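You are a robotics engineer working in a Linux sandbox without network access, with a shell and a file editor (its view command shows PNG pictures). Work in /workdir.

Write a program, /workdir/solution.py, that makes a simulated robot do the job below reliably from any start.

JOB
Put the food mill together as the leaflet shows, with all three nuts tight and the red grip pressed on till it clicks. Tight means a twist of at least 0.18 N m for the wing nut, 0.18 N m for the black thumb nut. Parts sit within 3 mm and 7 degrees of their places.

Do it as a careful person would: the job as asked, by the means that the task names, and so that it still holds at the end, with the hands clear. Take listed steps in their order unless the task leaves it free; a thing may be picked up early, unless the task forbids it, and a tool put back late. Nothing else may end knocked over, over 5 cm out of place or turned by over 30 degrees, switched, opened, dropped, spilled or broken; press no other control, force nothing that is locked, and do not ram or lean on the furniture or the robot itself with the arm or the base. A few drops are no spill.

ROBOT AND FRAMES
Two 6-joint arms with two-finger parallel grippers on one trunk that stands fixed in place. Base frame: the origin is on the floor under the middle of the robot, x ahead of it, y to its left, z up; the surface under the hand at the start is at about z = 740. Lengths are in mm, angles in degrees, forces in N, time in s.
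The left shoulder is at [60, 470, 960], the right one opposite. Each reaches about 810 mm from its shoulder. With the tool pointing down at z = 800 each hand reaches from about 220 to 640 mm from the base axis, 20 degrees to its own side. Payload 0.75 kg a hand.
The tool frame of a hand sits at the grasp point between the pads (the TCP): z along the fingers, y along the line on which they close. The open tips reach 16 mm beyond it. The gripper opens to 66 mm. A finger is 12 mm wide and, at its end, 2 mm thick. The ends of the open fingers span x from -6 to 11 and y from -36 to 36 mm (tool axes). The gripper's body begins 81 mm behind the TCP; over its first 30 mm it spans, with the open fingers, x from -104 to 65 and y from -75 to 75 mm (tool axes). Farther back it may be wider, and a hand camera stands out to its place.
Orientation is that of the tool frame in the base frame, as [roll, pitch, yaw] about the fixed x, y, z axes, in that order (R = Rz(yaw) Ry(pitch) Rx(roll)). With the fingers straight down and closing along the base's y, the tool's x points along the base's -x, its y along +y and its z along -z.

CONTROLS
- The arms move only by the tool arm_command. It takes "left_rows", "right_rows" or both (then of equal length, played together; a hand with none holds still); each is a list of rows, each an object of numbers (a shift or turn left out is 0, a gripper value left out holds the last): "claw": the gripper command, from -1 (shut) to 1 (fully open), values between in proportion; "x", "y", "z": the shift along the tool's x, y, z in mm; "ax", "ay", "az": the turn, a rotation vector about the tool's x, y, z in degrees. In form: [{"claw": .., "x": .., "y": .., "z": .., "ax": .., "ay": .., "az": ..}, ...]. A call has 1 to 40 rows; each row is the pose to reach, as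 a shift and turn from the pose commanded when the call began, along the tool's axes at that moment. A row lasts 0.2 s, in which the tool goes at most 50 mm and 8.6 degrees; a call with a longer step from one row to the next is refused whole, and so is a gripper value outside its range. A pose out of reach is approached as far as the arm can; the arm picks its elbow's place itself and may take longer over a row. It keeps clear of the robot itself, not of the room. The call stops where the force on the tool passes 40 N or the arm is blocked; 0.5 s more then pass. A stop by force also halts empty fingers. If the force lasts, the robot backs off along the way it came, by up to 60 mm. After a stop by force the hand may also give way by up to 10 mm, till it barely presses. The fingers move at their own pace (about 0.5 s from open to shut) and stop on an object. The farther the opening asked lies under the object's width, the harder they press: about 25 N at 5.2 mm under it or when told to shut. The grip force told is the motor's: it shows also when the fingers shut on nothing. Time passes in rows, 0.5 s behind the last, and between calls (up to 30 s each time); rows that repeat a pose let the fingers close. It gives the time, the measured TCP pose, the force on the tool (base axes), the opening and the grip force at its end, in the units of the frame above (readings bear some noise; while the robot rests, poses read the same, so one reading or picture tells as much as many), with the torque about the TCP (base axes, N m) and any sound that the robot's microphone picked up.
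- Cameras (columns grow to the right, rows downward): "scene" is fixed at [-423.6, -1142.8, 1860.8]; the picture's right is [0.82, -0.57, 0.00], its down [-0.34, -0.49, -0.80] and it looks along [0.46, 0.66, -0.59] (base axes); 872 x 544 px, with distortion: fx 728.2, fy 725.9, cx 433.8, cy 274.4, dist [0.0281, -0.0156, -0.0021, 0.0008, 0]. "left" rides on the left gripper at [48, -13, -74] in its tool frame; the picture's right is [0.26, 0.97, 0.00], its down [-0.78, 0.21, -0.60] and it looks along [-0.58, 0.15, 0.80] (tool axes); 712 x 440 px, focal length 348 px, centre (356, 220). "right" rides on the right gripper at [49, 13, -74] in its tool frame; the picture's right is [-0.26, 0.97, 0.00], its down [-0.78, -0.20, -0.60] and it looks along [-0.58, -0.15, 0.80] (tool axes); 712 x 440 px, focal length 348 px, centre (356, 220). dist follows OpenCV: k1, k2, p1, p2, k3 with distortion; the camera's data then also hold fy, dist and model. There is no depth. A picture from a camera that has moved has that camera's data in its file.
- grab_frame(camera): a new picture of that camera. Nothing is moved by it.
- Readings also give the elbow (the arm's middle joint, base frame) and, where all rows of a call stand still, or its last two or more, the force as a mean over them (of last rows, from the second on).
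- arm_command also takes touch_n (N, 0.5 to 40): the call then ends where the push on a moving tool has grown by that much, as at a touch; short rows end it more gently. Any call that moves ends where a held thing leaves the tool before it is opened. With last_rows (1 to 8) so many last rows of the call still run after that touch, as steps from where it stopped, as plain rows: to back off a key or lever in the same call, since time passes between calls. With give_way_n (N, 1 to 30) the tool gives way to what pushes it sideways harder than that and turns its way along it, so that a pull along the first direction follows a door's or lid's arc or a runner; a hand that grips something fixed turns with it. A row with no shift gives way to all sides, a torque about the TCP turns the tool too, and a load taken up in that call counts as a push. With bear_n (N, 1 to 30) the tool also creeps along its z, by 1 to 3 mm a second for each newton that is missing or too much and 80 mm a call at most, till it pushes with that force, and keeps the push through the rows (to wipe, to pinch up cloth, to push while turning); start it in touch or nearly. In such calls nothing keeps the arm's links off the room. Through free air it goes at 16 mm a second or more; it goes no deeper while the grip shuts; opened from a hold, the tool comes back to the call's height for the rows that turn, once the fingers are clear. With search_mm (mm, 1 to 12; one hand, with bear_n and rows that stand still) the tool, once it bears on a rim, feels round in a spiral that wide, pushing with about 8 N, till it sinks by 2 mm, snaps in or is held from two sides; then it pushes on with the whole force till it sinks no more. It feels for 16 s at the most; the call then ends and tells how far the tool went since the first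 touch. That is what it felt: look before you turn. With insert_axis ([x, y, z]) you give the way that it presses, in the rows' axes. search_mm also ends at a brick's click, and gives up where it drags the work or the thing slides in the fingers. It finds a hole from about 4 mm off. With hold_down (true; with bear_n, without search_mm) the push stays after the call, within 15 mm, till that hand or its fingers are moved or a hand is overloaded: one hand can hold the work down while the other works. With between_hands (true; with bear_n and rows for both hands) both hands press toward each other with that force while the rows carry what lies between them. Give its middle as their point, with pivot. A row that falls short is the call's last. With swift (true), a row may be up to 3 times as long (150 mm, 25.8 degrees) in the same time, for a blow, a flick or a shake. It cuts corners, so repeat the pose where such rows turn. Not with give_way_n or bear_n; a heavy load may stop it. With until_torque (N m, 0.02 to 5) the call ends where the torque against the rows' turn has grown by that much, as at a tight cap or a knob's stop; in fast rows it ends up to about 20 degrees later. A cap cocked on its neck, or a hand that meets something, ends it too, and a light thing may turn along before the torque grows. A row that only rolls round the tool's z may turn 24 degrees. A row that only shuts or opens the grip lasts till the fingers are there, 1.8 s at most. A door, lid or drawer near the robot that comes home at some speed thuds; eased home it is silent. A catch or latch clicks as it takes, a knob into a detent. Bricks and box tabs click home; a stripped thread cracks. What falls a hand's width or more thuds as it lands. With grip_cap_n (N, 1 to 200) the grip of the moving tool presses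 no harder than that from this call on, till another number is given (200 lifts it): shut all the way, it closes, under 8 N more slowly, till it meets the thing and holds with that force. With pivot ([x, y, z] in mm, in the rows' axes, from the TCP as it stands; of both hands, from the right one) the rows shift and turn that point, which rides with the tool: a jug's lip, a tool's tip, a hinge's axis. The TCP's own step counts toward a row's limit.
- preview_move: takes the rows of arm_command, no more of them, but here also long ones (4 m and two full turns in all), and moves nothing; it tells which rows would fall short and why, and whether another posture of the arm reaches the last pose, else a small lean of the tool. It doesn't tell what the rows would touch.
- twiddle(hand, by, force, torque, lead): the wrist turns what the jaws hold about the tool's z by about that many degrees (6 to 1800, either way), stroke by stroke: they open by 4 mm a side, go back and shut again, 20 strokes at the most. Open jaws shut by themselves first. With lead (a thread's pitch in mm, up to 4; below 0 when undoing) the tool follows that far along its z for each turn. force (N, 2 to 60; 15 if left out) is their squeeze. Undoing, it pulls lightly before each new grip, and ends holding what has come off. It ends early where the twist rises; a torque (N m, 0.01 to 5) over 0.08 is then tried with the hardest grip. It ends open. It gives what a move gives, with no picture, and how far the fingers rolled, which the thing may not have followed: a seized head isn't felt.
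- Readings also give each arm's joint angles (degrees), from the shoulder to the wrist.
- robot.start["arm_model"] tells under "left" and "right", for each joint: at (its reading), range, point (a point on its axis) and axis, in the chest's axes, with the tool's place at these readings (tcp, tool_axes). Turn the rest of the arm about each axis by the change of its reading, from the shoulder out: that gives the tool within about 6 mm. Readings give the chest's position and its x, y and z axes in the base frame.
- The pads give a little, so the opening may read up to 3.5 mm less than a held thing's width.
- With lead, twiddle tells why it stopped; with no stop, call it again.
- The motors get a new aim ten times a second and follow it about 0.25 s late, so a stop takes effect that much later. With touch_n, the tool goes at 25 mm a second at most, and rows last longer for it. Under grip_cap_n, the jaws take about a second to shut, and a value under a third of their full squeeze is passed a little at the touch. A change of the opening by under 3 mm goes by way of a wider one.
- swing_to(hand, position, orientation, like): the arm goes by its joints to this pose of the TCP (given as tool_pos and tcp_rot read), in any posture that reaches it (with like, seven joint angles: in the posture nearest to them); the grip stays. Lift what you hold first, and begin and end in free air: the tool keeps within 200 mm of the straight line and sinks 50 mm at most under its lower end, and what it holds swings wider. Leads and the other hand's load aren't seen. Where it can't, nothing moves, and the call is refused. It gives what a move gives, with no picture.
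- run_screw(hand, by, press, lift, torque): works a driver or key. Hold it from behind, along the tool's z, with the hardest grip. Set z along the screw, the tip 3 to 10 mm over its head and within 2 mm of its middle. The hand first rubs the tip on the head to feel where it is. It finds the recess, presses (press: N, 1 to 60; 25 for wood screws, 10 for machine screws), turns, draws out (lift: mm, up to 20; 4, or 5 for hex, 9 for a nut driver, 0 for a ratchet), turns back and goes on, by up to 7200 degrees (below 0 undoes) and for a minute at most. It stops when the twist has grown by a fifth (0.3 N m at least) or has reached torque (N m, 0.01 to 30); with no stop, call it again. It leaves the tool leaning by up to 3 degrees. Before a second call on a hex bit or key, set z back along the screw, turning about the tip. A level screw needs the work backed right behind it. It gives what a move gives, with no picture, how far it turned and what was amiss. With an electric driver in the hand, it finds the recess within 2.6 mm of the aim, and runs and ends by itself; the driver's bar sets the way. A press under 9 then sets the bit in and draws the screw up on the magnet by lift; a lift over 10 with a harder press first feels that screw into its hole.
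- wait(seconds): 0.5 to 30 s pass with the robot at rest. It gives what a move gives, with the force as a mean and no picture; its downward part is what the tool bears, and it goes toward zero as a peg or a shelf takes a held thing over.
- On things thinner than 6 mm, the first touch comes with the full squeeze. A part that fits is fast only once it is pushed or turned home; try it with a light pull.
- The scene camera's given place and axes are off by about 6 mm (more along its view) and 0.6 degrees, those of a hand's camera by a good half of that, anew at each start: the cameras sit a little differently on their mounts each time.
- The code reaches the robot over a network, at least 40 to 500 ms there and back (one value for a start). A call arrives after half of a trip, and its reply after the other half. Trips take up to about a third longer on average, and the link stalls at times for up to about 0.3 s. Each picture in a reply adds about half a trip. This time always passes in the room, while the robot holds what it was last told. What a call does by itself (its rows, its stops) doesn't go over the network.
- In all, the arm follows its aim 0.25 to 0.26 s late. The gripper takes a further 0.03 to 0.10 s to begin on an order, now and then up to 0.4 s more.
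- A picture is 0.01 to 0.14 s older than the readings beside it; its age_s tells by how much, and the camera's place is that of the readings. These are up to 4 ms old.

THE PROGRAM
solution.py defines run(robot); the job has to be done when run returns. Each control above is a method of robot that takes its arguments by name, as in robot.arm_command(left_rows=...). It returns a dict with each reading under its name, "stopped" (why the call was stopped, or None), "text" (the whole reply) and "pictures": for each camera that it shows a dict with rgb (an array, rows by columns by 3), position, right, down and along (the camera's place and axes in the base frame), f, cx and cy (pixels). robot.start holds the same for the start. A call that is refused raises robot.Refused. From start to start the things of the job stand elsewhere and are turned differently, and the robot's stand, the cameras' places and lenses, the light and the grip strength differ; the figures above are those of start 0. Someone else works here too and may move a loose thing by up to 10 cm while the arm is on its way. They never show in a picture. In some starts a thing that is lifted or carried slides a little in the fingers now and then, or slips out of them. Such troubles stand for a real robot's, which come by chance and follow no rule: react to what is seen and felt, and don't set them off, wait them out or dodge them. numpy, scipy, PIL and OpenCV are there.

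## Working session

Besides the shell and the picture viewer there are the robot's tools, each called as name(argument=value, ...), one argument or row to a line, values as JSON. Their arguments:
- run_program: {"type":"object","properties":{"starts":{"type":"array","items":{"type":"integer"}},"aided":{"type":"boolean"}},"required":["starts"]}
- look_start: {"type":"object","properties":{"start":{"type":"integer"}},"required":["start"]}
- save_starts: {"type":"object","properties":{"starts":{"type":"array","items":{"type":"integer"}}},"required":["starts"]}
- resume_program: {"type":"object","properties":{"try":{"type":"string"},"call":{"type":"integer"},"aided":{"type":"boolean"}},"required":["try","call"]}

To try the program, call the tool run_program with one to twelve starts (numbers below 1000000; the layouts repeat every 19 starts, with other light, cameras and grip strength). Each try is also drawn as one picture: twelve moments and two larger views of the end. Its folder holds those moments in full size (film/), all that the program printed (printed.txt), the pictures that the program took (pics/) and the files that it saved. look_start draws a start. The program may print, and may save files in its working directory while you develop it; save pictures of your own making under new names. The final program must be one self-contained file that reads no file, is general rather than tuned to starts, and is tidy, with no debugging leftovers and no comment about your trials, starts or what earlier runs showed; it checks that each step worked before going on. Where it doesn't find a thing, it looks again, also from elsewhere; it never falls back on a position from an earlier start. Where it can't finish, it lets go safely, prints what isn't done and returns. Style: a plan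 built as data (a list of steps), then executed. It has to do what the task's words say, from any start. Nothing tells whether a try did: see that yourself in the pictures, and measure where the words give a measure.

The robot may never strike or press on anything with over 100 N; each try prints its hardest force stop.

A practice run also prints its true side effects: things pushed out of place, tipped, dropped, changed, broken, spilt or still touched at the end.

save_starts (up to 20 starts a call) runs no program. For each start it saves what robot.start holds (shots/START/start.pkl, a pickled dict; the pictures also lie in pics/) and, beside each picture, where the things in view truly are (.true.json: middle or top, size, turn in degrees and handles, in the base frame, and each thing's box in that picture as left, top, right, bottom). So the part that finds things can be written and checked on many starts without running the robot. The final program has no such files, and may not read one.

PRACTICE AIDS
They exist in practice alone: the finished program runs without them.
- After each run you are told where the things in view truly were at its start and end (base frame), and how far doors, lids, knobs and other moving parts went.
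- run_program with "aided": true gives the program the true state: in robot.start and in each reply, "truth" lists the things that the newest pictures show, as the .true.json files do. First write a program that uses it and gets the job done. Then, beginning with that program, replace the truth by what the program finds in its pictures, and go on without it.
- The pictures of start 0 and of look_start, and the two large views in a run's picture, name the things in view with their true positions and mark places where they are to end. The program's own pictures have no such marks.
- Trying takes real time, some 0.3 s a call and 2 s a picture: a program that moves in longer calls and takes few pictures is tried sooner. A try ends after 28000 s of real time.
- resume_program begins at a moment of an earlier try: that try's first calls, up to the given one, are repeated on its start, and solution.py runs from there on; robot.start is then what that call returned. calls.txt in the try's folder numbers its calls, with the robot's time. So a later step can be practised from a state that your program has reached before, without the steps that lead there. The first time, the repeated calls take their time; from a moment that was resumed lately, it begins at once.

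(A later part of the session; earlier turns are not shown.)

View /tmp/a.png

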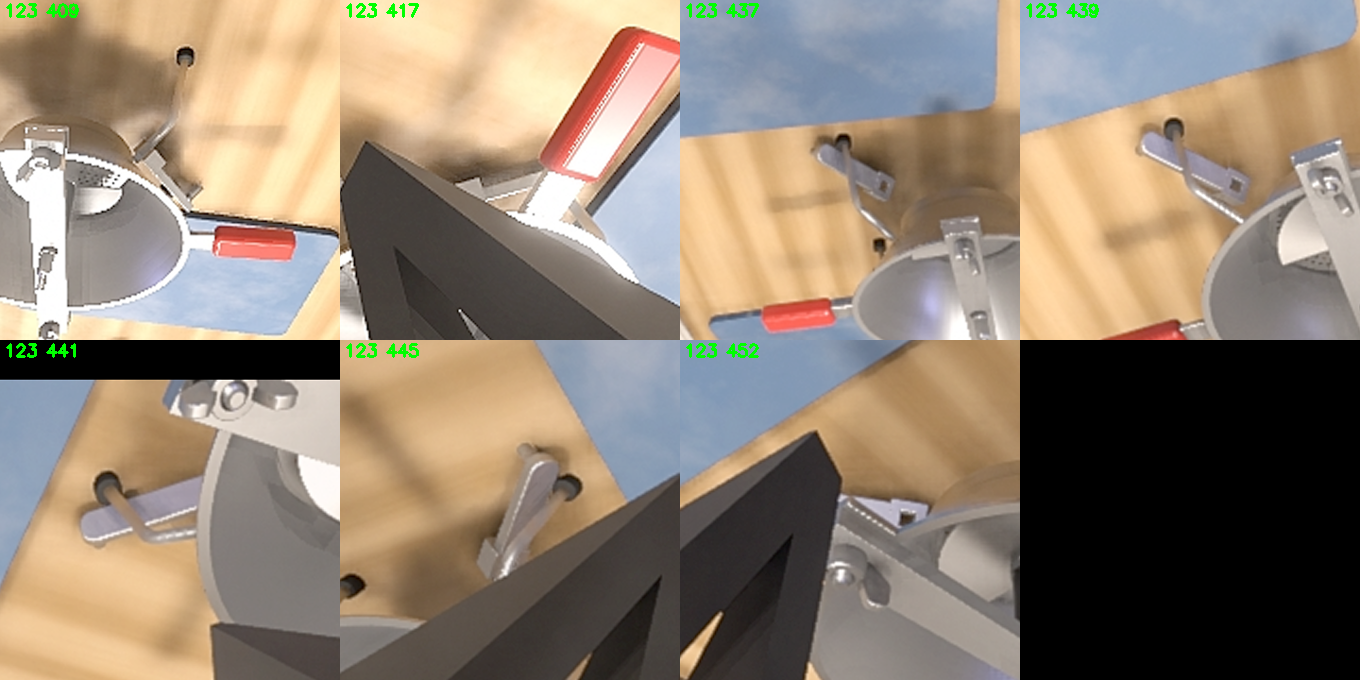

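```bash
cd /workdir && cat src/h_plan.py
```

```text
# ---------------------------------------------------------------- choosing grasps and places

Grasp = namedtuple("Grasp", "cost hold pitch pose")
Choice = namedtuple("Choice", "cost index opening")
Way = namedtuple("Way", "cost arm hold start grasp opening target release")
APPROACH, LIFT, HOVER = 35.0, 15.0, 7.0
SPOTS = np.array([frame((x, y, 0)) for x, y in product(range(275, 640, 25), range(-525, 526, 25))])


@cache
def grasps(kind):
    """The tool poses, in the part's frame, at which the fingers can shut on it."""
    found, part = [], [(SHAPES[kind], np.eye(4))]
    for rank, hold in enumerate(KINDS[kind].holds):
        for pitch, beyond in product(range(-175, 176, 7), (8, 5, 3, 2, 1)):
            pose = shift(z=hold.height) @ turn(Z, hold.yaw) @ pointing(0, pitch) @ shift(x=-2.5, z=beyond - 16)
            if (all(clearance(hand(turn(Z, spin) @ pose, hold.width + 4), part, 1) > 0.7 for spin in (0, 180))
                    and clearance(fingers(pose @ shift(z=-2.5), hold.width - 4), part, 1) < 0):
                found.append(Grasp(rank + min(abs(pitch) / 35, 1.5) ** 2 + 1.2 / beyond, hold, pitch, pose))
    return found


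class Planner:
    """Works out how one part can be moved among the other things; with the mill at `mill`, if that is given."""

    def __init__(self, bench, part, mill=None):
        self.bench, self.part = bench, part
        self.grounds, self.others = [TABLE] + bench.boards(), bench.uprights(part)
        if mill is not None:
            self.others = bench.uprights(part, *bench.mill()) + [(bench.hopper.shape, mill), (WHOLE_MILL, mill)]
        self.floors = cv2.erode(heights(bench.boards()), np.ones((3, 3)))
        self.floors[CELLS[..., 0] < STAND_X] = STAND_Z
        self.tops = heights(bench.boards() + self.others)

    def costs(self, arm, tools, lift=LIFT):
        """What it roughly costs to have the tool at each of these poses, back along its axis, and higher by lift."""
        costs, free = np.full(len(tools), np.inf), np.flatnonzero(tools[:, 2, 2] < 0.6)
        for points, under, margin in ((HAND_CORNERS, self.floors, 0.6), (PALM_POINTS, self.tops, 0)):
            points = carried(tools[free], points)
            free = free[(points[..., 2] > at_cells(under, points) + margin).all(1)]
        if len(free):
            tools = tools[free]
            poses = np.vstack([tools, tools @ shift(z=-APPROACH), shift(z=lift) @ tools])
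            costs[free] = arm.strain(poses).reshape(3, -1).max(0) + 1 + tools[:, 2, 2] + self.bench.dislike(tools)
        return costs

    def roomiest(self, tools, costs, width, lift=LIFT):
        """Of these tool poses, the cheapest at which the hand has room to open, shut and back off."""
        best, others = None, self.others + [ROOM]
        for index, (extra, opening) in product(cheapest(costs, 12), ((0, width + 16), (0.8, width + 8))):
            tool, cost = tools[index], costs[index] + extra
            opened = hand(tool, opening)
            if best and best.cost <= cost or clearance(opened + fingers(tool, width + 2), self.grounds, 1) < 0.6:
                continue
            gap = clearance(opened, others, clearance(fingers(tool, width - 3), others, 5) + 1)
            for part in (0.5, 1):
                for pose in (tool @ shift(z=-part * APPROACH), shift(z=part * lift) @ tool):
                    gap = clearance(hand(pose, opening), others, gap) if gap > 1.5 else gap
            if gap > 1.5 and not (best and best.cost < cost + (6 - gap) / 4):
                best = Choice(cost + (6 - gap) / 4, index, opening)
        return best

    def takes(self, pose):
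        """For each arm and grasp that reach the part at that pose: the grasp from every side, and what each side costs."""
        part = self.part
        starts = [pose] + [pose @ shift(z=2 * part.shape.middle[2]) @ DOWN] * (part.kind in ("sleeve", "bar"))
        for arm, start, grasp in product(self.bench.arms, starts, grasps(part.kind)):
            sides = spins(grasp.hold.step) @ grasp.pose
            costs = grasp.cost + self.costs(arm, start @ sides) + self.bench.whim(len(sides))
            if np.isfinite(costs.min()):
                yield arm, start, grasp.hold, sides, costs

    def can_take(self):
        return any(self.roomiest(start @ sides, costs, hold.width) for _, start, hold, sides, costs in self.takes(self.part.pose))

    def carry(self, pose, targets, extras=0.0, lift=LIFT):
        """The best way to take the part from that pose and bring it to one of the targets with one hand, or None."""
        best, rough = None, [(costs.min() + (self.costs(arm, targets @ sides[costs.argmin()], lift) + extras).min(),
                              arm, start, hold, sides, costs) for arm, start, hold, sides, costs in self.takes(pose)]
        for bound, arm, start, hold, sides, costs in sorted(rough, key=lambda entry: entry[0]):
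            if bound > (best.cost - 0.5 if best else 60):
                break
            take = self.roomiest(start @ sides, costs, hold.width)
            if take:
                tools = targets @ sides[take.index]
                put = self.roomiest(tools, self.costs(arm, tools, lift) + extras, hold.width, lift)
                if put and not (best and best.cost < take.cost + put.cost):
                    best = Way(take.cost + put.cost, arm, hold, start, sides[take.index], take.opening,
                               targets[put.index], put.opening)
        return best

    def resting_places(self, rest, keep_off=False):
        """The poses in which the part may be set down in that attitude, and what each costs."""
        shape, on_board = self.part.shape, footprint(self.bench.boards())
        level = np.maximum(distance_from(on_board), distance_from(~on_board))
        room = distance_from(~self.bench.top | keep_off | footprint(self.others))
        poses = (SPOTS[:, None] @ spins(30) @ grounded(shape, rest)).reshape(-1, 4, 4)
        poses[:, 2, 3] += at_cells(self.floors, poses[:, :3, 3])
        points = carried(poses, shape.cloud[::len(shape.cloud) // 60 + 1])
        free = at_cells(room, points).min(1)
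        usable = (at_cells(level, points).min(1) > 10) & (free > 16)
        return poses[usable], (50 - free[usable]).clip(0) / 20

    def onward_costs(self, rest, poses, seats, lift):
        """Roughly what it would cost to bring the part from each of these poses, all in that attitude, to its seat."""
        best, lying = np.full(len(poses), 25.0), grounded(self.part.shape, rest)
        deepest = {(grasp.hold, grasp.pitch, spin): grasp for grasp in grasps(self.part.kind)[::-1]
                   for spin in range(0, 360, max(grasp.hold.step, 90))
                   if apply(lying @ turn(Z, spin) @ grasp.pose, HAND_CORNERS)[:, 2].min() > 0.7}
        for arm, ((_, _, spin), grasp) in product(self.bench.arms, deepest.items()):
            side = turn(Z, spin) @ grasp.pose
            end = self.costs(arm, seats @ side, lift).min()
            if tilt(rest) > 1:
                end = min(end, 9 if abs(grasp.pitch) < KINDS[self.part.kind].tips_up + 50 else 9 + abs(grasp.pitch) / 15)
            if np.isfinite(end):
                best = np.minimum(best, grasp.cost + end + self.costs(arm, poses @ side))
        return best

    def relay(self, seats=None, lift=LIFT, keep_off=False):
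        """The best way to set the part down elsewhere: off the `keep_off` CELLS, or where it is easier to bring to its seat."""
        part, options = self.part, []
        for extra, rest, settles in ways_to_rest(part):
            if any(option.cost < extra + 8 for option in options):
                break
            poses, costs = self.resting_places(rest, keep_off)
            if not len(poses) or self.carry(part.pose, poses[::7]) is None:
                continue
            lying = poses @ inverse(grounded(part.shape, rest)) @ grounded(part.shape, settles)
            onward = 0 * costs if seats is None else self.onward_costs(settles, lying, seats, lift)
            costs = extra + costs + onward + np.linalg.norm(poses[:, :2, 3] - part.pose[:2, 3], axis=1) / 400
            for _ in range(5):
                good = cheapest(costs + self.bench.random.uniform(0, 6, len(costs)), 500)
                way = self.carry(part.pose, poses[good], costs[good]) if len(good) else None
                if way is None:
                    break
                apart = np.linalg.norm(poses - way.target, axis=(1, 2))
                following = seats is None or self.carry(lying[apart.argmin()], seats, lift=lift)
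                options.append(way if following else way._replace(cost=way.cost + 8))
                if following:
                    break
                costs[apart < 30] = np.inf
        return min(options, key=lambda option: option.cost, default=None)


def grounded(shape, rest):
    """The shape in that attitude, with its middle over the origin and its lowest point level with it."""
    return shift(*-apply(rest, shape.middle)[:2], -apply(rest, shape.corners)[:, 2].min()) @ rest


def ways_to_rest(part):
    """How a part may be set down: the cost, the attitude in which it is let go, and the one in which it comes to rest."""
    kind, now = KINDS[part.kind], tilt(DOWN if part.pose is None else part.pose)
    for slant in range(0, kind.tips_up + 1, 12):
        yield (slant > 0) + slant / 12, turn(X, slant), np.eye(4)
    for slant, spin in kind.rests[1:]:
        rest = turn(X, slant) @ turn(Z, spin)
        if slant < now + 15:
            yield 5, rest, rest
        if slant < now - 45 and kind.period < 360:
            yield 6, turn(X, 20) @ rest, rest


FEET = np.array([(85 * x, 85 * y, 0) for x in (-1, 1) for y in (-1, 1)])
HANDLE = np.linspace((100, 0, 0), (175, 0, 0), 4)


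def slid(pose, steps):
    """The pose after each of these steps on the table (x, y and degrees)."""
    angles = np.radians(steps[..., 2]) + np.arctan2(pose[1, 0], pose[0, 0])
    poses = np.zeros((*angles.shape, 4, 4)) + stood(pose)
    poses[..., :2, 3] += steps[..., :2]
    poses[..., :2, :2] = np.moveaxis([[np.cos(angles), -np.sin(angles)], [np.sin(angles), np.cos(angles)]], (0, 1), (-2, -1))
    return poses


def upright_strain(arm, points):
    tools = np.zeros((len(points), 4, 4)) + pointing(-40 * arm.side)
    tools[:, :3, 3] = points
    return arm.strain(tools)


def slides(bench, steps):
    """The hopper's paths for these steps; whether its feet keep to bare table; and, by part, whether it is in the way."""
    def nears(points, marked, limit):
        room = at_cells(distance_from(marked), points)
        return (room < np.minimum(room[:, :1] - 2, limit)).any((1, 2))

    paths, moving = slid(bench.hopper.pose, steps[:, None] * np.linspace(0, 1, 13)[:, None]), steps.any(1)
    feet, handles, blocked = carried(paths, FEET), carried(paths, HANDLE), {}
    uneven = ~bench.top | footprint(bench.boards())
    free = ~nears(feet, uneven, 16) & ((at_cells(distance_from(uneven), feet[:, -1]).min(1) >= 16) | ~moving)
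    for part in bench.loose():
        if part.pose is not None:
            marked, top = footprint(scenery([part])), apply(part.pose, part.shape.corners)[:, 2].max() - TABLE_Z
            blocked[part] = (nears(feet, marked, 18) | nears(handles, marked, 24 * (top > 85))
                             | nears(paths[..., None, :3, 3], marked, min(45 + 0.75 * top, 125) * (top > 34)))
    return paths, free, blocked


def reach_cost(arm, points):
    """What it costs to lean the hand as far as it must to reach these points."""
    beyond = np.linalg.norm(points[:, :2] - shoulder(arm.side)[:2], axis=1) - 570
    return (beyond.clip(0, 170) / 115) ** 2


def plan_hopper(bench, reluctance, shunned):
    """Where the hands can work on the hopper: the first stretch of the way there, the place, and the parts in the way.

    reluctance is what it costs to move it at all; it is kept away from the shunned poses.
    """
    ranges = range(-220, 141, 10), range(-160, 161, 10), range(-90, 91, 10)
    steps = np.array(list(product(*ranges)), float)
    goals, moved = slid(bench.hopper.pose, steps), np.hypot(*steps[:, :2].T)
    costs = steps.any(1) * (2 + moved / 140 + abs(steps[:, 2]) / 70 + 0.5 * ((moved > 45) | (abs(steps[:, 2]) > 25)))
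    centres, *studs = carried(goals, np.array([(0, 0, 170), (0, STUD_Y, 165), (0, -STUD_Y, 165)])).swapaxes(0, 1)
    for points in (centres, *studs):
        costs += 1.5 * np.minimum(*(upright_strain(arm, points) for arm in bench.arms))
    for part in bench.loose():
        if part.pose is not None:
            arm = bench.nearest(part.middle)
            costs += 0.5 * sum(reach_cost(arm, points) for points in (studs if part.kind == "wing nut" else [centres]))
            costs += (200 - np.linalg.norm(centres[:, :2] - part.middle[:2], axis=1)).clip(0, 70) / 35
            if part.kind == "bar":
                costs += 0.5 * np.min([arm.strain(goals @ shift(z=160) @ pointing(yaw, pitch) @ shift(z=-14)) + (pitch / 35) ** 2
                                       for yaw in (90, -90) for pitch in range(0, 29, 7)], axis=0).clip(None, 12)
    nearby = gaussian_filter(costs.clip(None, 25).reshape(*map(len, ranges)), (0.5, 0.5, 0.35)).ravel()
    costs = np.where(steps.any(1), np.maximum(costs, nearby) + reluctance, costs)
    for pose in shunned:
        costs[(abs(goals - pose)[:, :2] < (0.35, 0.35, 1, 30)).all((1, 2))] += 20
    order = cheapest(costs, 6000)
    paths, free, blocked = slides(bench, steps[order])
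    moving = steps[order].any(1)
    costs = np.where(free, costs[order] + 2 * sum(blocked.values()) + moving * bench.whim(len(order)) / 2, np.inf)
    for best in cheapest(costs, 40):
        for path in (paths[best], paths[best, :9], paths[best, :6]) if moving[best] else [paths[best, :1]]:
            if len(path) == 1 or plan_drag(bench, path):
                return path, paths[best, -1], [part for part in blocked if blocked[part][best]]
    raise Trouble("there is no place for the hopper within reach")


def plan_parking(bench, part):
    """A path for the hopper that leaves a hand room to take the part."""
    steps = np.array(list(product(range(-150, 151, 30), range(-120, 121, 30), range(-60, 61, 30))), float)
    paths, free, blocked = slides(bench, steps)
    apart = np.linalg.norm(paths[:, -1, :2, 3] - part.middle[:2], axis=1)
    costs = np.hypot(*steps[:, :2].T) / 80 + abs(steps[:, 2]) / 50 + (260 - apart).clip(0) / 25 + bench.whim(len(steps))
    for path in paths[cheapest(np.where(free & ~np.any(list(blocked.values()), axis=0), costs, np.inf), 40)]:
        if plan_drag(bench, path) and Planner(bench, part, path[-1]).can_take():
            return path
    raise Trouble(f"no hand can take the {part.name} as it lies")


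def plan_drag(bench, path):
    """The arm, and its grasp on the rim, that slide the hopper along the path; or None."""
    options, mill = [], bench.mill()
    for arm, angle, flip in product(bench.arms, (30, 45, 60, 120, 135, 150, 180, 210, 225, 240, 300, 315, 330), (90, -90)):
        grasp = turn(Z, angle) @ shift(x=91, z=105) @ turn(Y, 33) @ pointing(flip)
        tools = np.vstack([path[:1] @ grasp @ shift(z=-50), path @ grasp, path[-1:] @ grasp @ shift(z=-50)])
        options.append((arm.strain(tools).max() + bench.whim(1)[0], arm, grasp, tools))
    for cost, arm, grasp, tools in sorted(options, key=lambda option: option[0]):
        if (np.isfinite(cost) and steady([arm.joints_for(tool) for tool in tools])
                and all(clearance(hand(tool, 40), bench.obstacles(*mill), 10) >= 10 for tool in tools)
                and all(clearance(hand(tool, 40), scenery(mill, [bench.hopper]) + [ROOM], 4) >= 4 for tool in tools[:2])):
            return arm, grasp
    return None


def plan_post(bench, arm, turning):
    """A pose of the shut hand in the way of the crank, clear of the other hand as it turns at `turning`; or None."""
    choices = np.array(list(product(range(0, 360, 10), range(-60, 61, 15), (78, 70), (0, 180))))
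    tools = np.array([stood(bench.hopper.pose) @ turn(Z, angle) @ shift(x=54, z=136) @ pointing(180 + skew, pitch)
                      @ turn(Z, flip) @ shift(x=-2.5, z=-16) for angle, skew, pitch, flip in choices])
    costs = (np.maximum(arm.strain(tools), arm.strain(shift(z=60) @ tools)) + (choices[:, 1] / 50) ** 2
             + (78 - choices[:, 2]) / 10 + choices[:, 3] / 180 + bench.whim(len(tools)))
    for tool in tools[cheapest(costs, 400)]:
        if (clearance(hand(tool, 0), [(TURNING_HAND, turning)], 8) >= 8
                and all(clearance(hand(shift(z=z) @ tool, 0), bench.obstacles(), 6) >= 6 for z in (0, 20, 40))):
            return tool
    return None
```

```bash
cd /workdir && cat src/b_shapes.py
```

```text
# ---------------------------------------------------------------- shapes

def ring(radius, z, count=32, at=(0, 0)):
    angles = (np.arange(count) + 0.5) * 2 * np.pi / count
    radius *= 1 + np.pi ** 2 / (3 * count ** 2)
    return np.c_[at[0] + radius * np.cos(angles), at[1] + radius * np.sin(angles), np.full(count, float(z))]


def lathe(*profile, count=24, at=(0, 0)):
    return np.vstack([ring(radius, z, count, at) for radius, z in profile])


def prism(corners, low, high):
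    return np.array([(x, y, z) for z in (low, high) for x, y in corners], float)


def block(x0, x1, y0, y1, z0, z1):
    return prism([(x0, y0), (x1, y0), (x1, y1), (x0, y1)], z0, z1)


def arc(x, y, radius, start, end, count):
    return [(x + radius * np.cos(a), y + radius * np.sin(a)) for a in np.radians(np.linspace(start, end, count))]


def rod(start, end, radius):
    start, end = np.array(start, float), np.array(end, float)
    across = np.linalg.svd([end - start])[2][1:]
    rim = ring(radius, 0, 8)[:, :2] @ across
    return np.vstack([start + rim, end + rim])


def closed(points):
    return np.vstack([points, points[:1]])


Solid = namedtuple("Solid", "corners planes")


class Shape:
    """Convex solids, with points along their edges and along lines on their upper faces.

    `holes` are lines on the underside. `masses` hide and collide like the solids but have no edges
    worth fitting. Without `creases` only the contour of the solids counts.
    """

    def __init__(self, solids=(), lines=(), masses=(), holes=(), spacing=1.5, creases=True):
        self.solids, edges = [], []
        for number, corners in enumerate([*solids, *masses]):
            hull = ConvexHull(corners)
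            planes = hull.equations
            distinct = np.unique(planes.round(4) + 0.0, axis=0, return_index=True)[1]
            self.solids.append(Solid(corners, planes[distinct]))
            for face, neighbours in enumerate(hull.neighbors):
                for corner, other in enumerate(neighbours):
                    if other > face and planes[face, :3] @ planes[other, :3] < 0.9999:
                        ends = corners[np.delete(hull.simplices[face], corner)]
                        edges.append([*ends.ravel(), *planes[face, :3], *planes[other, :3], number < len(solids)])
        edges += [[*a, *b, *face, *face, 2] for face, group in ((Z, lines), (-Z, holes))
                  for line in group for a, b in zip(line[:-1], line[1:])]
        edges = np.array(edges, float)
        counts = np.ceil(np.linalg.norm(edges[:, 3:6] - edges[:, :3], axis=1) / spacing).astype(int)
        rows = np.repeat(edges, counts, axis=0)
        steps = (rows[:, 3:6] - rows[:, :3]) / np.repeat(counts, counts)[:, None]
        points = rows[:, :3] + steps * (np.concatenate([np.arange(n) for n in counts]) + 0.5)[:, None]
        self.cloud = points[np.unique(np.round(points / (2 * spacing)), axis=0, return_index=True)[1]]
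        self.corners = np.vstack([solid.corners for solid in self.solids])
        self.middles = np.array([solid.corners.mean(0) for solid in self.solids])
        self.radii = np.array([cdist([middle], solid.corners).max() for middle, solid in zip(self.middles, self.solids)])
        self.half = np.ptp(self.corners, axis=0) / 2
        self.middle = self.corners.min(0) + self.half
        self.radius = cdist([self.middle], self.corners).max()
        drawn = rows[:, 12] > 0
        self.points, self.steps, self.faces = points[drawn], steps[drawn], (rows[drawn, 6:9], rows[drawn, 9:12])
        self.sharp = creases & ((self.faces[0] * self.faces[1]).sum(1) < 0.8) | (rows[drawn, 12] == 2)

    def hides(self, points, eye, margin):
        """Which of the points the shape, grown by margin, hides from the eye."""
        rays, offsets = points - eye, self.middles - eye
        lengths, towards = (rays * rays).sum(1), offsets @ rays.T
        along = np.clip(towards / lengths, 0, 1)
        passing = ((offsets * offsets).sum(1)[:, None] + along * (along * lengths - 2 * towards)
                   < (self.radii[:, None] + max(margin, 0)) ** 2)
        covered = np.zeros(len(points), bool)
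        for number in np.flatnonzero(passing.any(1)):
            planes, near = self.solids[number].planes, passing[number]
            slope = planes[:, :3] @ rays[near].T + 1e-9
            cut = (margin - planes[:, :3] @ eye - planes[:, 3])[:, None] / slope
            covered[near] |= np.where(slope < 0, cut, 0).max(0) < np.where(slope > 0, cut, 1).min(0).clip(None, 1)
        return covered

    def visible(self, eye):
        """The edge points that show from the eye."""
        front, back = (((eye - self.points) * face).sum(1) > 0 for face in self.faces)
        shown = np.flatnonzero((front != back) | (front & self.sharp))
        return shown[~self.hides(self.points[shown], eye, -0.25)]

    def gap(self, points, most):
        """How near the points come to the shape; `most` if they stay farther off."""
        points = points[(abs(points - self.middle) < self.half + max(most, 0)).all(1)]
        if not len(points):
            return most
        passing = cdist(self.middles, points) < self.radii[:, None] + max(most, 0)
        for number in np.flatnonzero(passing.any(1)):
            planes = self.solids[number].planes
            most = min(most, (planes[:, :3] @ points[passing[number]].T + planes[:, 3:]).max(0).min())
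        return most


LEDGE_Z, RIM_Z, STUD_Y, STUD_TOP = 44.0, 112.0, 106.0, 132.0
BOARD_TOP, CRANK_ARM = 9.0, 68.0
PEG_PLACE = shift(30.4, 75.4, BOARD_TOP)


def hopper_shape(with_rings=True):
    """Its origin is on the table under its axis; x runs along the handle."""
    solids, masses = [block(117, 173.5, -10.3, 10.3, 99, 110)], [block(95, 117, -7, 7, 102, 107)]
    for s in (-1, 1):
        solids += [block(-12.6, 12.6, s * 97.5, s * 118, 108.8, RIM_Z),
                   lathe((2.8, RIM_Z), (2.8, STUD_TOP - 0.8), (2.1, STUD_TOP), count=16, at=(0, s * STUD_Y))]
    for way in np.array([(1, 1), (1, -1), (-1, 1), (-1, -1)]):
        solids.append(lathe((6.7, 0), (6.7, 8.7), count=16, at=85 * way))
        masses += [rod((*way * 85, 9), (*way * 80, 58), 3), rod((*way * 80, 58), (*way * 58, 86), 3)]
    wall = ((94, RIM_Z - 0.5), (97.5, RIM_Z - 0.5), (52.3, 48), (55, 42))
    masses += [np.array([(r * np.cos(a), r * np.sin(a), z) for a in np.radians([k, k + 15]) for r, z in wall])
               for k in range(0, 360, 15)]
    lines = [ring(98, RIM_Z, 128), ring(93.3, RIM_Z, 128), ring(51.3, LEDGE_Z, 64), ring(44.8, LEDGE_Z, 64)]
    return Shape(solids, [closed(line) for line in lines if with_rings], masses, spacing=2.5)


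def paddle_shape():
    rim = np.c_[arc(0, 0, 46.2, 0, 302, 49), np.linspace(1, 20.5, 49)]
    inner = rim * (0.27, 0.27, 1)
    blade = [np.vstack([np.maximum(piece[k:k + 5] - drop * Z, (-50, -50, 0)) for piece in (rim, inner) for drop in (0.7, 2.2)])
             for k in range(0, 48, 4)]
    return Shape([lathe((12, 0), (12, 22.3)), lathe((5.8, 22.3), (5.8, 77)), block(-3.9, 3.9, -3.9, 3.9, 77, 90),
                  lathe((2.8, 90), (2.8, 101.2), (2, 102), count=16)], [np.vstack([inner[0], rim, inner[-1]])], blade)


def wing_nut_shape():
    wing = ((7.4, 0.8), (14.9, 7.2), (16, 9.6), (15.2, 16.3), (9.2, 16.8), (5.1, 8.8))
    wings = [np.array([(s * x, y, z) for x, z in wing for y in (-1.85, 1.85)]) for s in (-1, 1)]
    return Shape([lathe((6.8, 0), (7, 8.3))] + wings, [closed(ring(3.3, 8.3, 16))], holes=[closed(ring(3.3, 0, 16))], spacing=1)


def leaflet_shape():
    """Its origin is the middle of its lower edge; it leans back along x."""
    sheet = apply(turn(Y, 26), block(0, 2, -210, 210, 0, 295))
    return Shape([sheet], masses=[np.vstack([sheet * (1, 0.7, 0.95) + (2, 0, 0), block(8, 193, -147, 147, 0, 2)])], spacing=8)


def finger_shape(side):
    """One finger of a shut hand, in the tool frame."""
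    def section(z, x0, x1, y0, y1):
        return [(x, side * y, z) for x in (x0, x1) for y in (y0, y1)]

    tip, middle = section(16, -2.5, 7.6, 0.4, 1.4), section(-16, -13.5, 14, 2.2, 14.8)
    knee, root = section(-36, -20.4, 18, 3.2, 23), section(-62, -27, 27, 3, 27)
    return Shape([np.array(tip + middle)], masses=[np.array(middle + knee), np.array(knee + root + section(-48, -27, 27, 3, 27))],
                 creases=False)


SHAPES = {
    "board": Shape([prism(arc(91.5, 141.5, 13.5, 0, 90, 5) + arc(-91.5, 141.5, 13.5, 90, 180, 5)
                          + arc(-91.5, -141.5, 13.5, 180, 270, 5) + arc(91.5, -141.5, 13.5, 270, 360, 5), 0, BOARD_TOP)],
                   spacing=5),
    "peg": Shape([lathe((6.5, 0), (6.5, 17))]),
    "leaflet": leaflet_shape(),
    "hopper": hopper_shape(),
    "disc": Shape([lathe((50.1, 0), (50.1, 3.2), count=64), lathe((6.9, 3.2), (6.9, 18.2), (5.9, 19.2))]),
    "paddle": paddle_shape(),
    "sleeve": Shape([lathe((10.8, 0), (10.8, 42), count=32)], [closed(ring(6.5, 42))], holes=[closed(ring(6.5, 0))]),
    "bar": Shape([block(-118.2, 118.2, -11.1, 11.1, 0, 7.8)],
                 [closed(ring(6.5, 7.8))] + [closed(ring(3.5, 7.8, 16, (x, 0))) for x in (-STUD_Y, STUD_Y)]),
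    "wing nut": wing_nut_shape(),
    "crank": Shape([block(-9.9, 9.9, -9.9, 9.9, 0, 14.2), prism([(9.9, 7.8), (9.9, -7.8)] + arc(69, 0, 7.8, -90, 90, 9), 0, 8.3),
                    lathe((3.85, 8.3), (3.85, 23.4), (2.9, 24.4), count=16, at=(CRANK_ARM, 0))],
                   [closed(block(-4.35, 4.35, -4.35, 4.35, 0, 14.2)[4:])]),
    "thumb nut": Shape([lathe((12.6, 0), (12.6, 12.4), (12.2, 14.4), (8, 16.7), (3, 17.3), count=32)],
                       holes=[closed(ring(3.3, 0, 16))]),
    "grip": Shape([lathe((9.5, 0), (9.5, 16.8)), lathe((9.5, 16.8), (13.3, 23.6), (13.6, 31), (8.9, 38.2), count=32)]),
}
FITTINGS = hopper_shape(with_rings=False)
WHOLE_MILL = Shape(masses=[lathe((102, 0), (102, RIM_Z + 2)), block(-18, 18, -124, 124, RIM_Z, 139), lathe((13, RIM_Z), (13, 156))],
                   spacing=5)
FINGERS = {side: finger_shape(side) for side in (-1, 1)}
PALM = Shape(masses=[block(-30, 30, -80, 80, -125, -77), block(-32, 32, -44, 44, -230, -125),
                     block(-109, -27, -30, 30, -165, -77), block(27, 70, -30, 30, -114, -58)], spacing=5)
HAND_CORNERS = np.vstack([PALM.corners, FINGERS[1].corners[:8]])
PALM_POINTS = np.array([(x, y, -77) for x, y in [*product((-28, 0, 28), (-78, -52, -26, 0, 26, 52, 78)),
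                                                 *product((-107, -80, -54), (-28, 0, 28))]]
                       + [(x, y, -58) for x, y in product((29, 48, 68), (-28, 0, 28))], float)
TURNING_HAND = Shape(masses=[lathe((25, 16), (58, -62)), lathe((76, -58), (76, -77)), lathe((113, -77), (113, -200))], spacing=5)
STAND_X, STAND_Z = 186.0, 846.0
TABLE = Shape(masses=[block(100, 950, -800, 800, TABLE_Z - 50, TABLE_Z)], spacing=500), np.eye(4)
ROOM = Shape(masses=[block(-300, STAND_X, -800, 800, 600, STAND_Z),
                     block(-40, 165, 370, 570, 800, 1010), block(-40, 165, -570, -370, 800, 1010),
                     block(100, 950, 660, 800, 600, 1500), block(900, 950, -800, 800, 600, 1500)], spacing=500), np.eye(4)


def fingers(tool, opening):
    return [(FINGERS[side], tool @ shift(y=side * opening / 2)) for side in (-1, 1)]


def hand(tool, opening):
    return fingers(tool, opening) + [(PALM, tool)]


def clearance(movers, fixed, most):
    """The least gap between two lists of (shape, pose), if that is under `most`."""
    apart = cdist(*([apply(pose, shape.middle) for shape, pose in group] for group in (movers, fixed)))
    apart -= np.add.outer(*([shape.radius for shape, _ in group] for group in (movers, fixed)))
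    for first, second in np.argwhere(apart < most):
        (shape, pose), (other, place) = movers[first], fixed[second]
        between = inverse(place) @ pose
        most = shape.gap(apply(inverse(between), other.cloud), other.gap(apply(between, shape.cloud), most))
    return most
```

```bash
cd /workdir && cat src/c_vision.py
```

```text
# ---------------------------------------------------------------- pictures

Outline = namedtuple("Outline", "points pixels normals lengths")
Fit = namedtuple("Fit", "pose share length")
SLOPE_UNIT = 4096


def sampled(image, pixels):
    pixels = pixels.astype(np.float32)
    return cv2.remap(image, pixels[..., 0], pixels[..., 1], cv2.INTER_LINEAR, borderMode=cv2.BORDER_REPLICATE)


def grown(mask, pixels):
    kernel = cv2.getStructuringElement(cv2.MORPH_ELLIPSE, (2 * abs(pixels) + 1,) * 2)
    return (cv2.dilate if pixels > 0 else cv2.erode)(mask.astype(np.uint8), kernel) > 0


class View:
    """A picture of a hand camera, with the arm's readings at that moment."""

    def __init__(self, picture, arm):
        self.rgb, self.arm, self.joints, self.opening = picture["rgb"], arm, arm.joints(), arm.opening
        self.focal, self.centre = picture["f"], np.array([picture["cx"], picture["cy"]]) - 0.5
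        if "dist" in picture:
            old, new = (np.array([[self.focal, 0, self.centre[0]], [0, fy, self.centre[1]], Z])
                        for fy in (picture.get("fy", self.focal), self.focal))
            self.rgb = cv2.undistort(self.rgb, old, np.array(picture["dist"], float), None, new)
        colours = self.colours(0.6)
        self.slopes = [np.int16(cv2.Sobel(colours, -1, *order, scale=SLOPE_UNIT / 8)) for order in ((1, 0), (0, 1))]
        self.slack = np.zeros(6)
        self.edge_maps = {}
        self.place()

    def colours(self, blur=1.0):
        """Brightness, warmth (red over blue) and the lack of green, all as logarithms."""
        light = cv2.log(cv2.GaussianBlur(self.rgb.astype(np.float32), (0, 0), blur) + 25)
        return cv2.transform(light, np.array([[1 / 3, 1 / 3, 1 / 3], [1, 0, -1], [0.5, -1, 0.5]]))

    @cached_property
    def red(self):
        _, warmth, magenta = cv2.split(self.colours())
        return warmth / 2 + magenta > 0.6

    @cached_property
    def grounds(self):
        """Where the picture shows bare wood, and where a blue board (the floor is blue too, but dark)."""
        brightness, warmth, _ = cv2.split(self.colours())
        wood = (warmth > 0.33) & ~self.red
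        level = np.median(brightness[wood]) if wood.any() else 5.3
        return grown(wood, -1), grown((warmth < -0.22) & (brightness - warmth / 2 > level - 0.3), -2)

    @cached_property
    def borders(self):
        wood, board = self.grounds
        return cv2.GaussianBlur(np.uint8(255) * (grown(wood, 4) & grown(board, 5)), (0, 0), 2)

    def place(self):
        """Takes over the arm's newest calibration."""
        self.tool = nudged(self.arm.tool_at(self.joints), self.slack)
        self.camera = self.tool @ self.arm.mount()
        self.eye = self.camera[:3, 3]
        self.masked = grown(self.silhouette(fingers(self.tool, self.opening)), 3)

    def move(self, change):
        self.slack = difference(change @ self.tool, self.arm.tool_at(self.joints))
        self.place()

    def project(self, points):
        local = (points - self.eye) @ self.camera[:3, :3]
        return local[..., :2] / np.maximum(local[..., 2:], 2) * self.focal + self.centre

    def scale(self, point):
        """Pixels to a millimetre at that point."""
        return self.focal / max((point - self.eye) @ self.camera[:3, 2], 50)

    def silhouette(self, things):
        mask = np.zeros(self.rgb.shape[:2], np.uint8)
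        for shape, pose in things:
            for solid in shape.solids:
                pixels = self.project(apply(pose, solid.corners)).clip(-8000, 8000)
                cv2.fillConvexPoly(mask, cv2.convexHull(np.rint(pixels * 4).astype(np.int32)), 1, shift=2)
        return mask > 0

    def cover(self, things):
        """Keeps what these things cover out of all further fits."""
        self.masked = self.masked | grown(self.silhouette(things), 2)

    def shows(self, points, past_fingers=True):
        pixels = np.rint(self.project(points)).astype(int)
        shown = ((pixels > 2) & (pixels < np.array(self.rgb.shape[1::-1]) - 3)).all(-1)
        shown &= (points - self.eye) @ self.camera[:3, 2] > 15
        if past_fingers:
            shown[shown] = ~self.masked[pixels[shown][:, 1], pixels[shown][:, 0]]
        return shown

    def outline(self, shape, pose, others=(), past_fingers=True):
        """The edges of a shape that this picture should show."""
        index = shape.visible(apply(inverse(pose), self.eye))
        index = index[self.shows(apply(pose, shape.points[index]), past_fingers)]
        points = apply(pose, shape.points[index])
        free = ~hidden(points, self.eye, others)
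        index, points = index[free], points[free]
        pixels = self.project(points)
        along = self.project(points + shape.steps[index] @ pose[:3, :3].T) - pixels
        return Outline(points, pixels, unit(along)[:, ::-1] * (1, -1), np.linalg.norm(along, axis=1))

    def seek_border(self, outline, reach):
        """For each outline point: how far along its normal a board borders on wood, and how clearly."""
        steps = np.arange(-2.5 * reach, 2.5 * reach, 1.5)
        clear = sampled(self.borders, outline.pixels[:, None] + steps[:, None] * outline.normals[:, None]) / 255
        best = (clear * np.exp(-steps ** 2 / (2 * reach ** 2))).argmax(1)
        return steps[best], clear[np.arange(len(best)), best]

    def seek_edge(self, outline, reach):
        """For each outline point: how far along its normal the best edge lies, and how clear that is."""
        steps = np.linspace(-1, 1, 2 * int(np.ceil(5 * min(reach, 8) + 2)) + 1) * (2.5 * reach + 1)
        normals = np.float32(outline.normals[:, None] / SLOPE_UNIT)
        pixels = outline.pixels[:, None] + steps[:, None] * outline.normals[:, None]
        dx, dy = (sampled(slope, pixels) for slope in self.slopes)
        across = np.linalg.norm(dx * normals[..., :1] + dy * normals[..., 1:], axis=-1)
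        lengthwise = np.linalg.norm(dx * normals[..., 1:] - dy * normals[..., :1], axis=-1)
        strength = np.maximum(across - lengthwise, 0)[:, 1:-1] ** 2
        across = cv2.GaussianBlur(across, (5, 1), 0.9)
        before, here, after = across[:, :-2], across[:, 1:-1], across[:, 2:]
        clear = ((here >= before) & (here > after)) * strength / (strength + (0.025 + 0.004 * reach) ** 2)
        best = (clear * np.exp(-steps[1:-1] ** 2 / (2 * reach ** 2))).argmax(1)
        at = np.arange(len(best)), best
        fine = (before[at] - after[at]) / np.minimum(before[at] - 2 * here[at] + after[at], -1e-9) / 2
        return steps[best + 1] + fine.clip(-1, 1) * (steps[1] - steps[0]), clear[at]

    def measure(self, outline, origin, reach, by_colour=False):
        """Normal equations for a small move of the outline about origin, with its length and matched length."""
        if len(outline.points) < 3:
            return np.zeros((6, 6)), np.zeros(6), np.zeros(2)
        miss, clear = (self.seek_border if by_colour else self.seek_edge)(outline, reach)
        weight = clear * np.minimum(outline.lengths, 6) / (3 * reach ** 2) / (1 + (miss / (0.6 * reach)) ** 2) ** 2
        local = (outline.points - self.eye) @ self.camera[:3, :3]
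        slope = np.c_[outline.normals, -(outline.normals * local[:, :2]).sum(1) / local[:, 2]]
        slope = slope * self.focal / local[:, 2:] @ self.camera[:3, :3].T
        slope = np.hstack([slope, np.cross(outline.points - origin, slope)])
        matched = outline.lengths @ (clear * np.exp(-(miss / np.maximum(1.2, 0.4 * self.focal / local[:, 2])) ** 4))
        return slope.T @ (slope * weight[:, None]), slope.T @ (weight * miss), np.array([outline.lengths.sum(), matched])

    def edge_map(self, blur):
        """Edge strength by direction, spread by some pixels: for trying many poses quickly."""
        if blur not in self.edge_maps:
            dx, dy = (np.float32(slope) / SLOPE_UNIT for slope in self.slopes)
            xx, xy, yy = (cv2.transform(product, np.ones((1, 3))) for product in (dx * dx, dx * dy, dy * dy))
            maps = []
            for angle in np.arange(8) * np.pi / 4:
                leaning = float(np.cos(angle)) * (xx - yy) + float(2 * np.sin(angle)) * xy
                across, lengthwise = (cv2.sqrt(abs(xx + yy + way * leaning) / 2) for way in (1, -1))
                strength = np.maximum(across - 1.3 * lengthwise, 0) ** 2
                strength = cv2.dilate(np.uint8(255 * strength / (strength + 0.04 ** 2)) * ~self.masked, np.ones((blur, blur)))
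                maps.append(cv2.GaussianBlur(strength, (0, 0), blur / 2.5))
            self.edge_maps = {blur: np.array(maps)}
        return self.edge_maps[blur]

    def support(self, outline, shifts, edges):
        """For each shift of the outline: how long it shows, and how much of that lies on the edges of an edge map."""
        every = slice(None, None, len(outline.points) // 70 + 1)
        bins = np.rint(np.arctan2(outline.normals[every, 1], outline.normals[every, 0]) / (np.pi / 8)).astype(int) % 8
        x, y, depth = (np.float32(self.camera[:3, :3].T @ (outline.points[every] - self.eye).T)[:, None]
                       + np.float32(self.camera[:3, :3].T @ shifts.T)[..., None])
        height, width = self.masked.shape
        scale = np.float32(self.focal) / np.maximum(depth, 2)
        column, row = ((value * scale + np.float32(middle + 0.5)).clip(0, size - 1).astype(np.int32)
                       for value, middle, size in zip((x, y), self.centre, (width, height)))
        found = edges.take(np.int32(bins) * height * width + row * width + column)
        lengths = np.float32(outline.lengths[every] * every.step)
        return np.c_[np.float32(found > 0) @ lengths, np.float32(found) @ lengths / 255]


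def hidden(points, eye, others):
    covered = np.zeros(len(points), bool)
    for shape, pose in others:
        back = inverse(pose)
        covered |= shape.hides(apply(back, points), apply(back, eye), 0.5)
    return covered


def in_the_way(view, point, radius, others):
    """Those of the others that may hide a ball of that radius."""
    ray = view.eye - point

    def distance(middle):
        return np.linalg.norm(point + np.clip((middle - point) @ ray / (ray @ ray), 0, 1) * ray - middle)

    return [(shape, pose) for shape, pose in others if distance(apply(pose, shape.middle)) < radius + shape.radius]


def share(tally):
    """The part of an outline that was found; little is made of a short one."""
    return tally[..., 1] / (tally[..., 0] + 30)


def align(views, shape, pose, doubt, within, others=(), axes=np.eye(3), riders=()):
    """Fits a shape, and the riders that move with it, to the pictures, from a pose that is off by about `within` mm.

    doubt, given along `axes`, tells how freely it may shift and turn about its middle.
    """
    start = centre = pose @ frame(shape.middle)
    members = [(member, inverse(start) @ place) for member, place in [(shape, pose), *riders]]
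    covers = [in_the_way(view, start[:3, 3], shape.radius + 3 * within, others) for view in views]
    prior = np.kron(np.eye(2), axes) @ np.diag(doubt ** -2.0) @ np.kron(np.eye(2), axes.T)
    for mm in [*np.geomspace(within, 0.35, 3 + int(2 * np.log(within / 0.35))), 0.35]:
        normal, pull, tally = prior, -prior @ difference(centre, start), np.zeros(2)
        placed = [(member, centre @ local) for member, local in members]
        for (view, cover), k in product(zip(views, covers), range(len(placed))):
            outline = view.outline(*placed[k], cover + placed[:k] + placed[k + 1:])
            scale = view.scale(outline.points.mean(0)) if len(outline.points) else 1
            matrix, vector, counts = view.measure(outline, centre[:3, 3], max(1.2, mm * scale))
            normal, pull, tally = normal + matrix, pull + vector, tally + counts
        centre = nudged(centre, np.linalg.solve(normal, pull))
    return Fit(centre @ members[0][1], share(tally), tally[0])


def grid(half, step, heights=(0,)):
    line = np.arange(-(half // step), half // step + 1) * step
    return np.array([(x, y, z) for x in line for y in line for z in heights], float)


def scan(views, shape, poses, shifts, step, keep, others=()):
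    """The most promising of these poses, each at its best shift. The shifts lie `step` mm apart."""
    scores = np.zeros((len(poses), len(shifts), 2))
    middle = apply(poses[0], shape.middle) + shifts.mean(0)
    for view in views:
        blur = int(np.clip(step * view.scale(middle), 3, 13)) | 1
        cover = [(other, pose) for other, pose in others if hidden(middle + grid(30, 10), view.eye, [(other, pose)]).any()]
        shown = np.pad(~(view.masked | view.silhouette(cover))[1:-1, 1:-1], 1)
        edges = np.maximum(view.edge_map(blur), 1) * shown
        for score, pose in zip(scores, poses):
            score += view.support(view.outline(shape, pose, past_fingers=False), shifts, edges)
    scores = scores[..., 1] / (scores[..., 0] + 30 + 0.2 * scores[..., 0].max())
    return [frame(shifts[scores[k].argmax()]) @ poses[k] for k in np.argsort(-scores.max(1))[:keep]]


def best_fit(fits, lead=0.0):
    """The best of the fits; the first has a lead over the others."""
    return max(fits, key=lambda fit: fit.share + lead * (fit is fits[0]))
```

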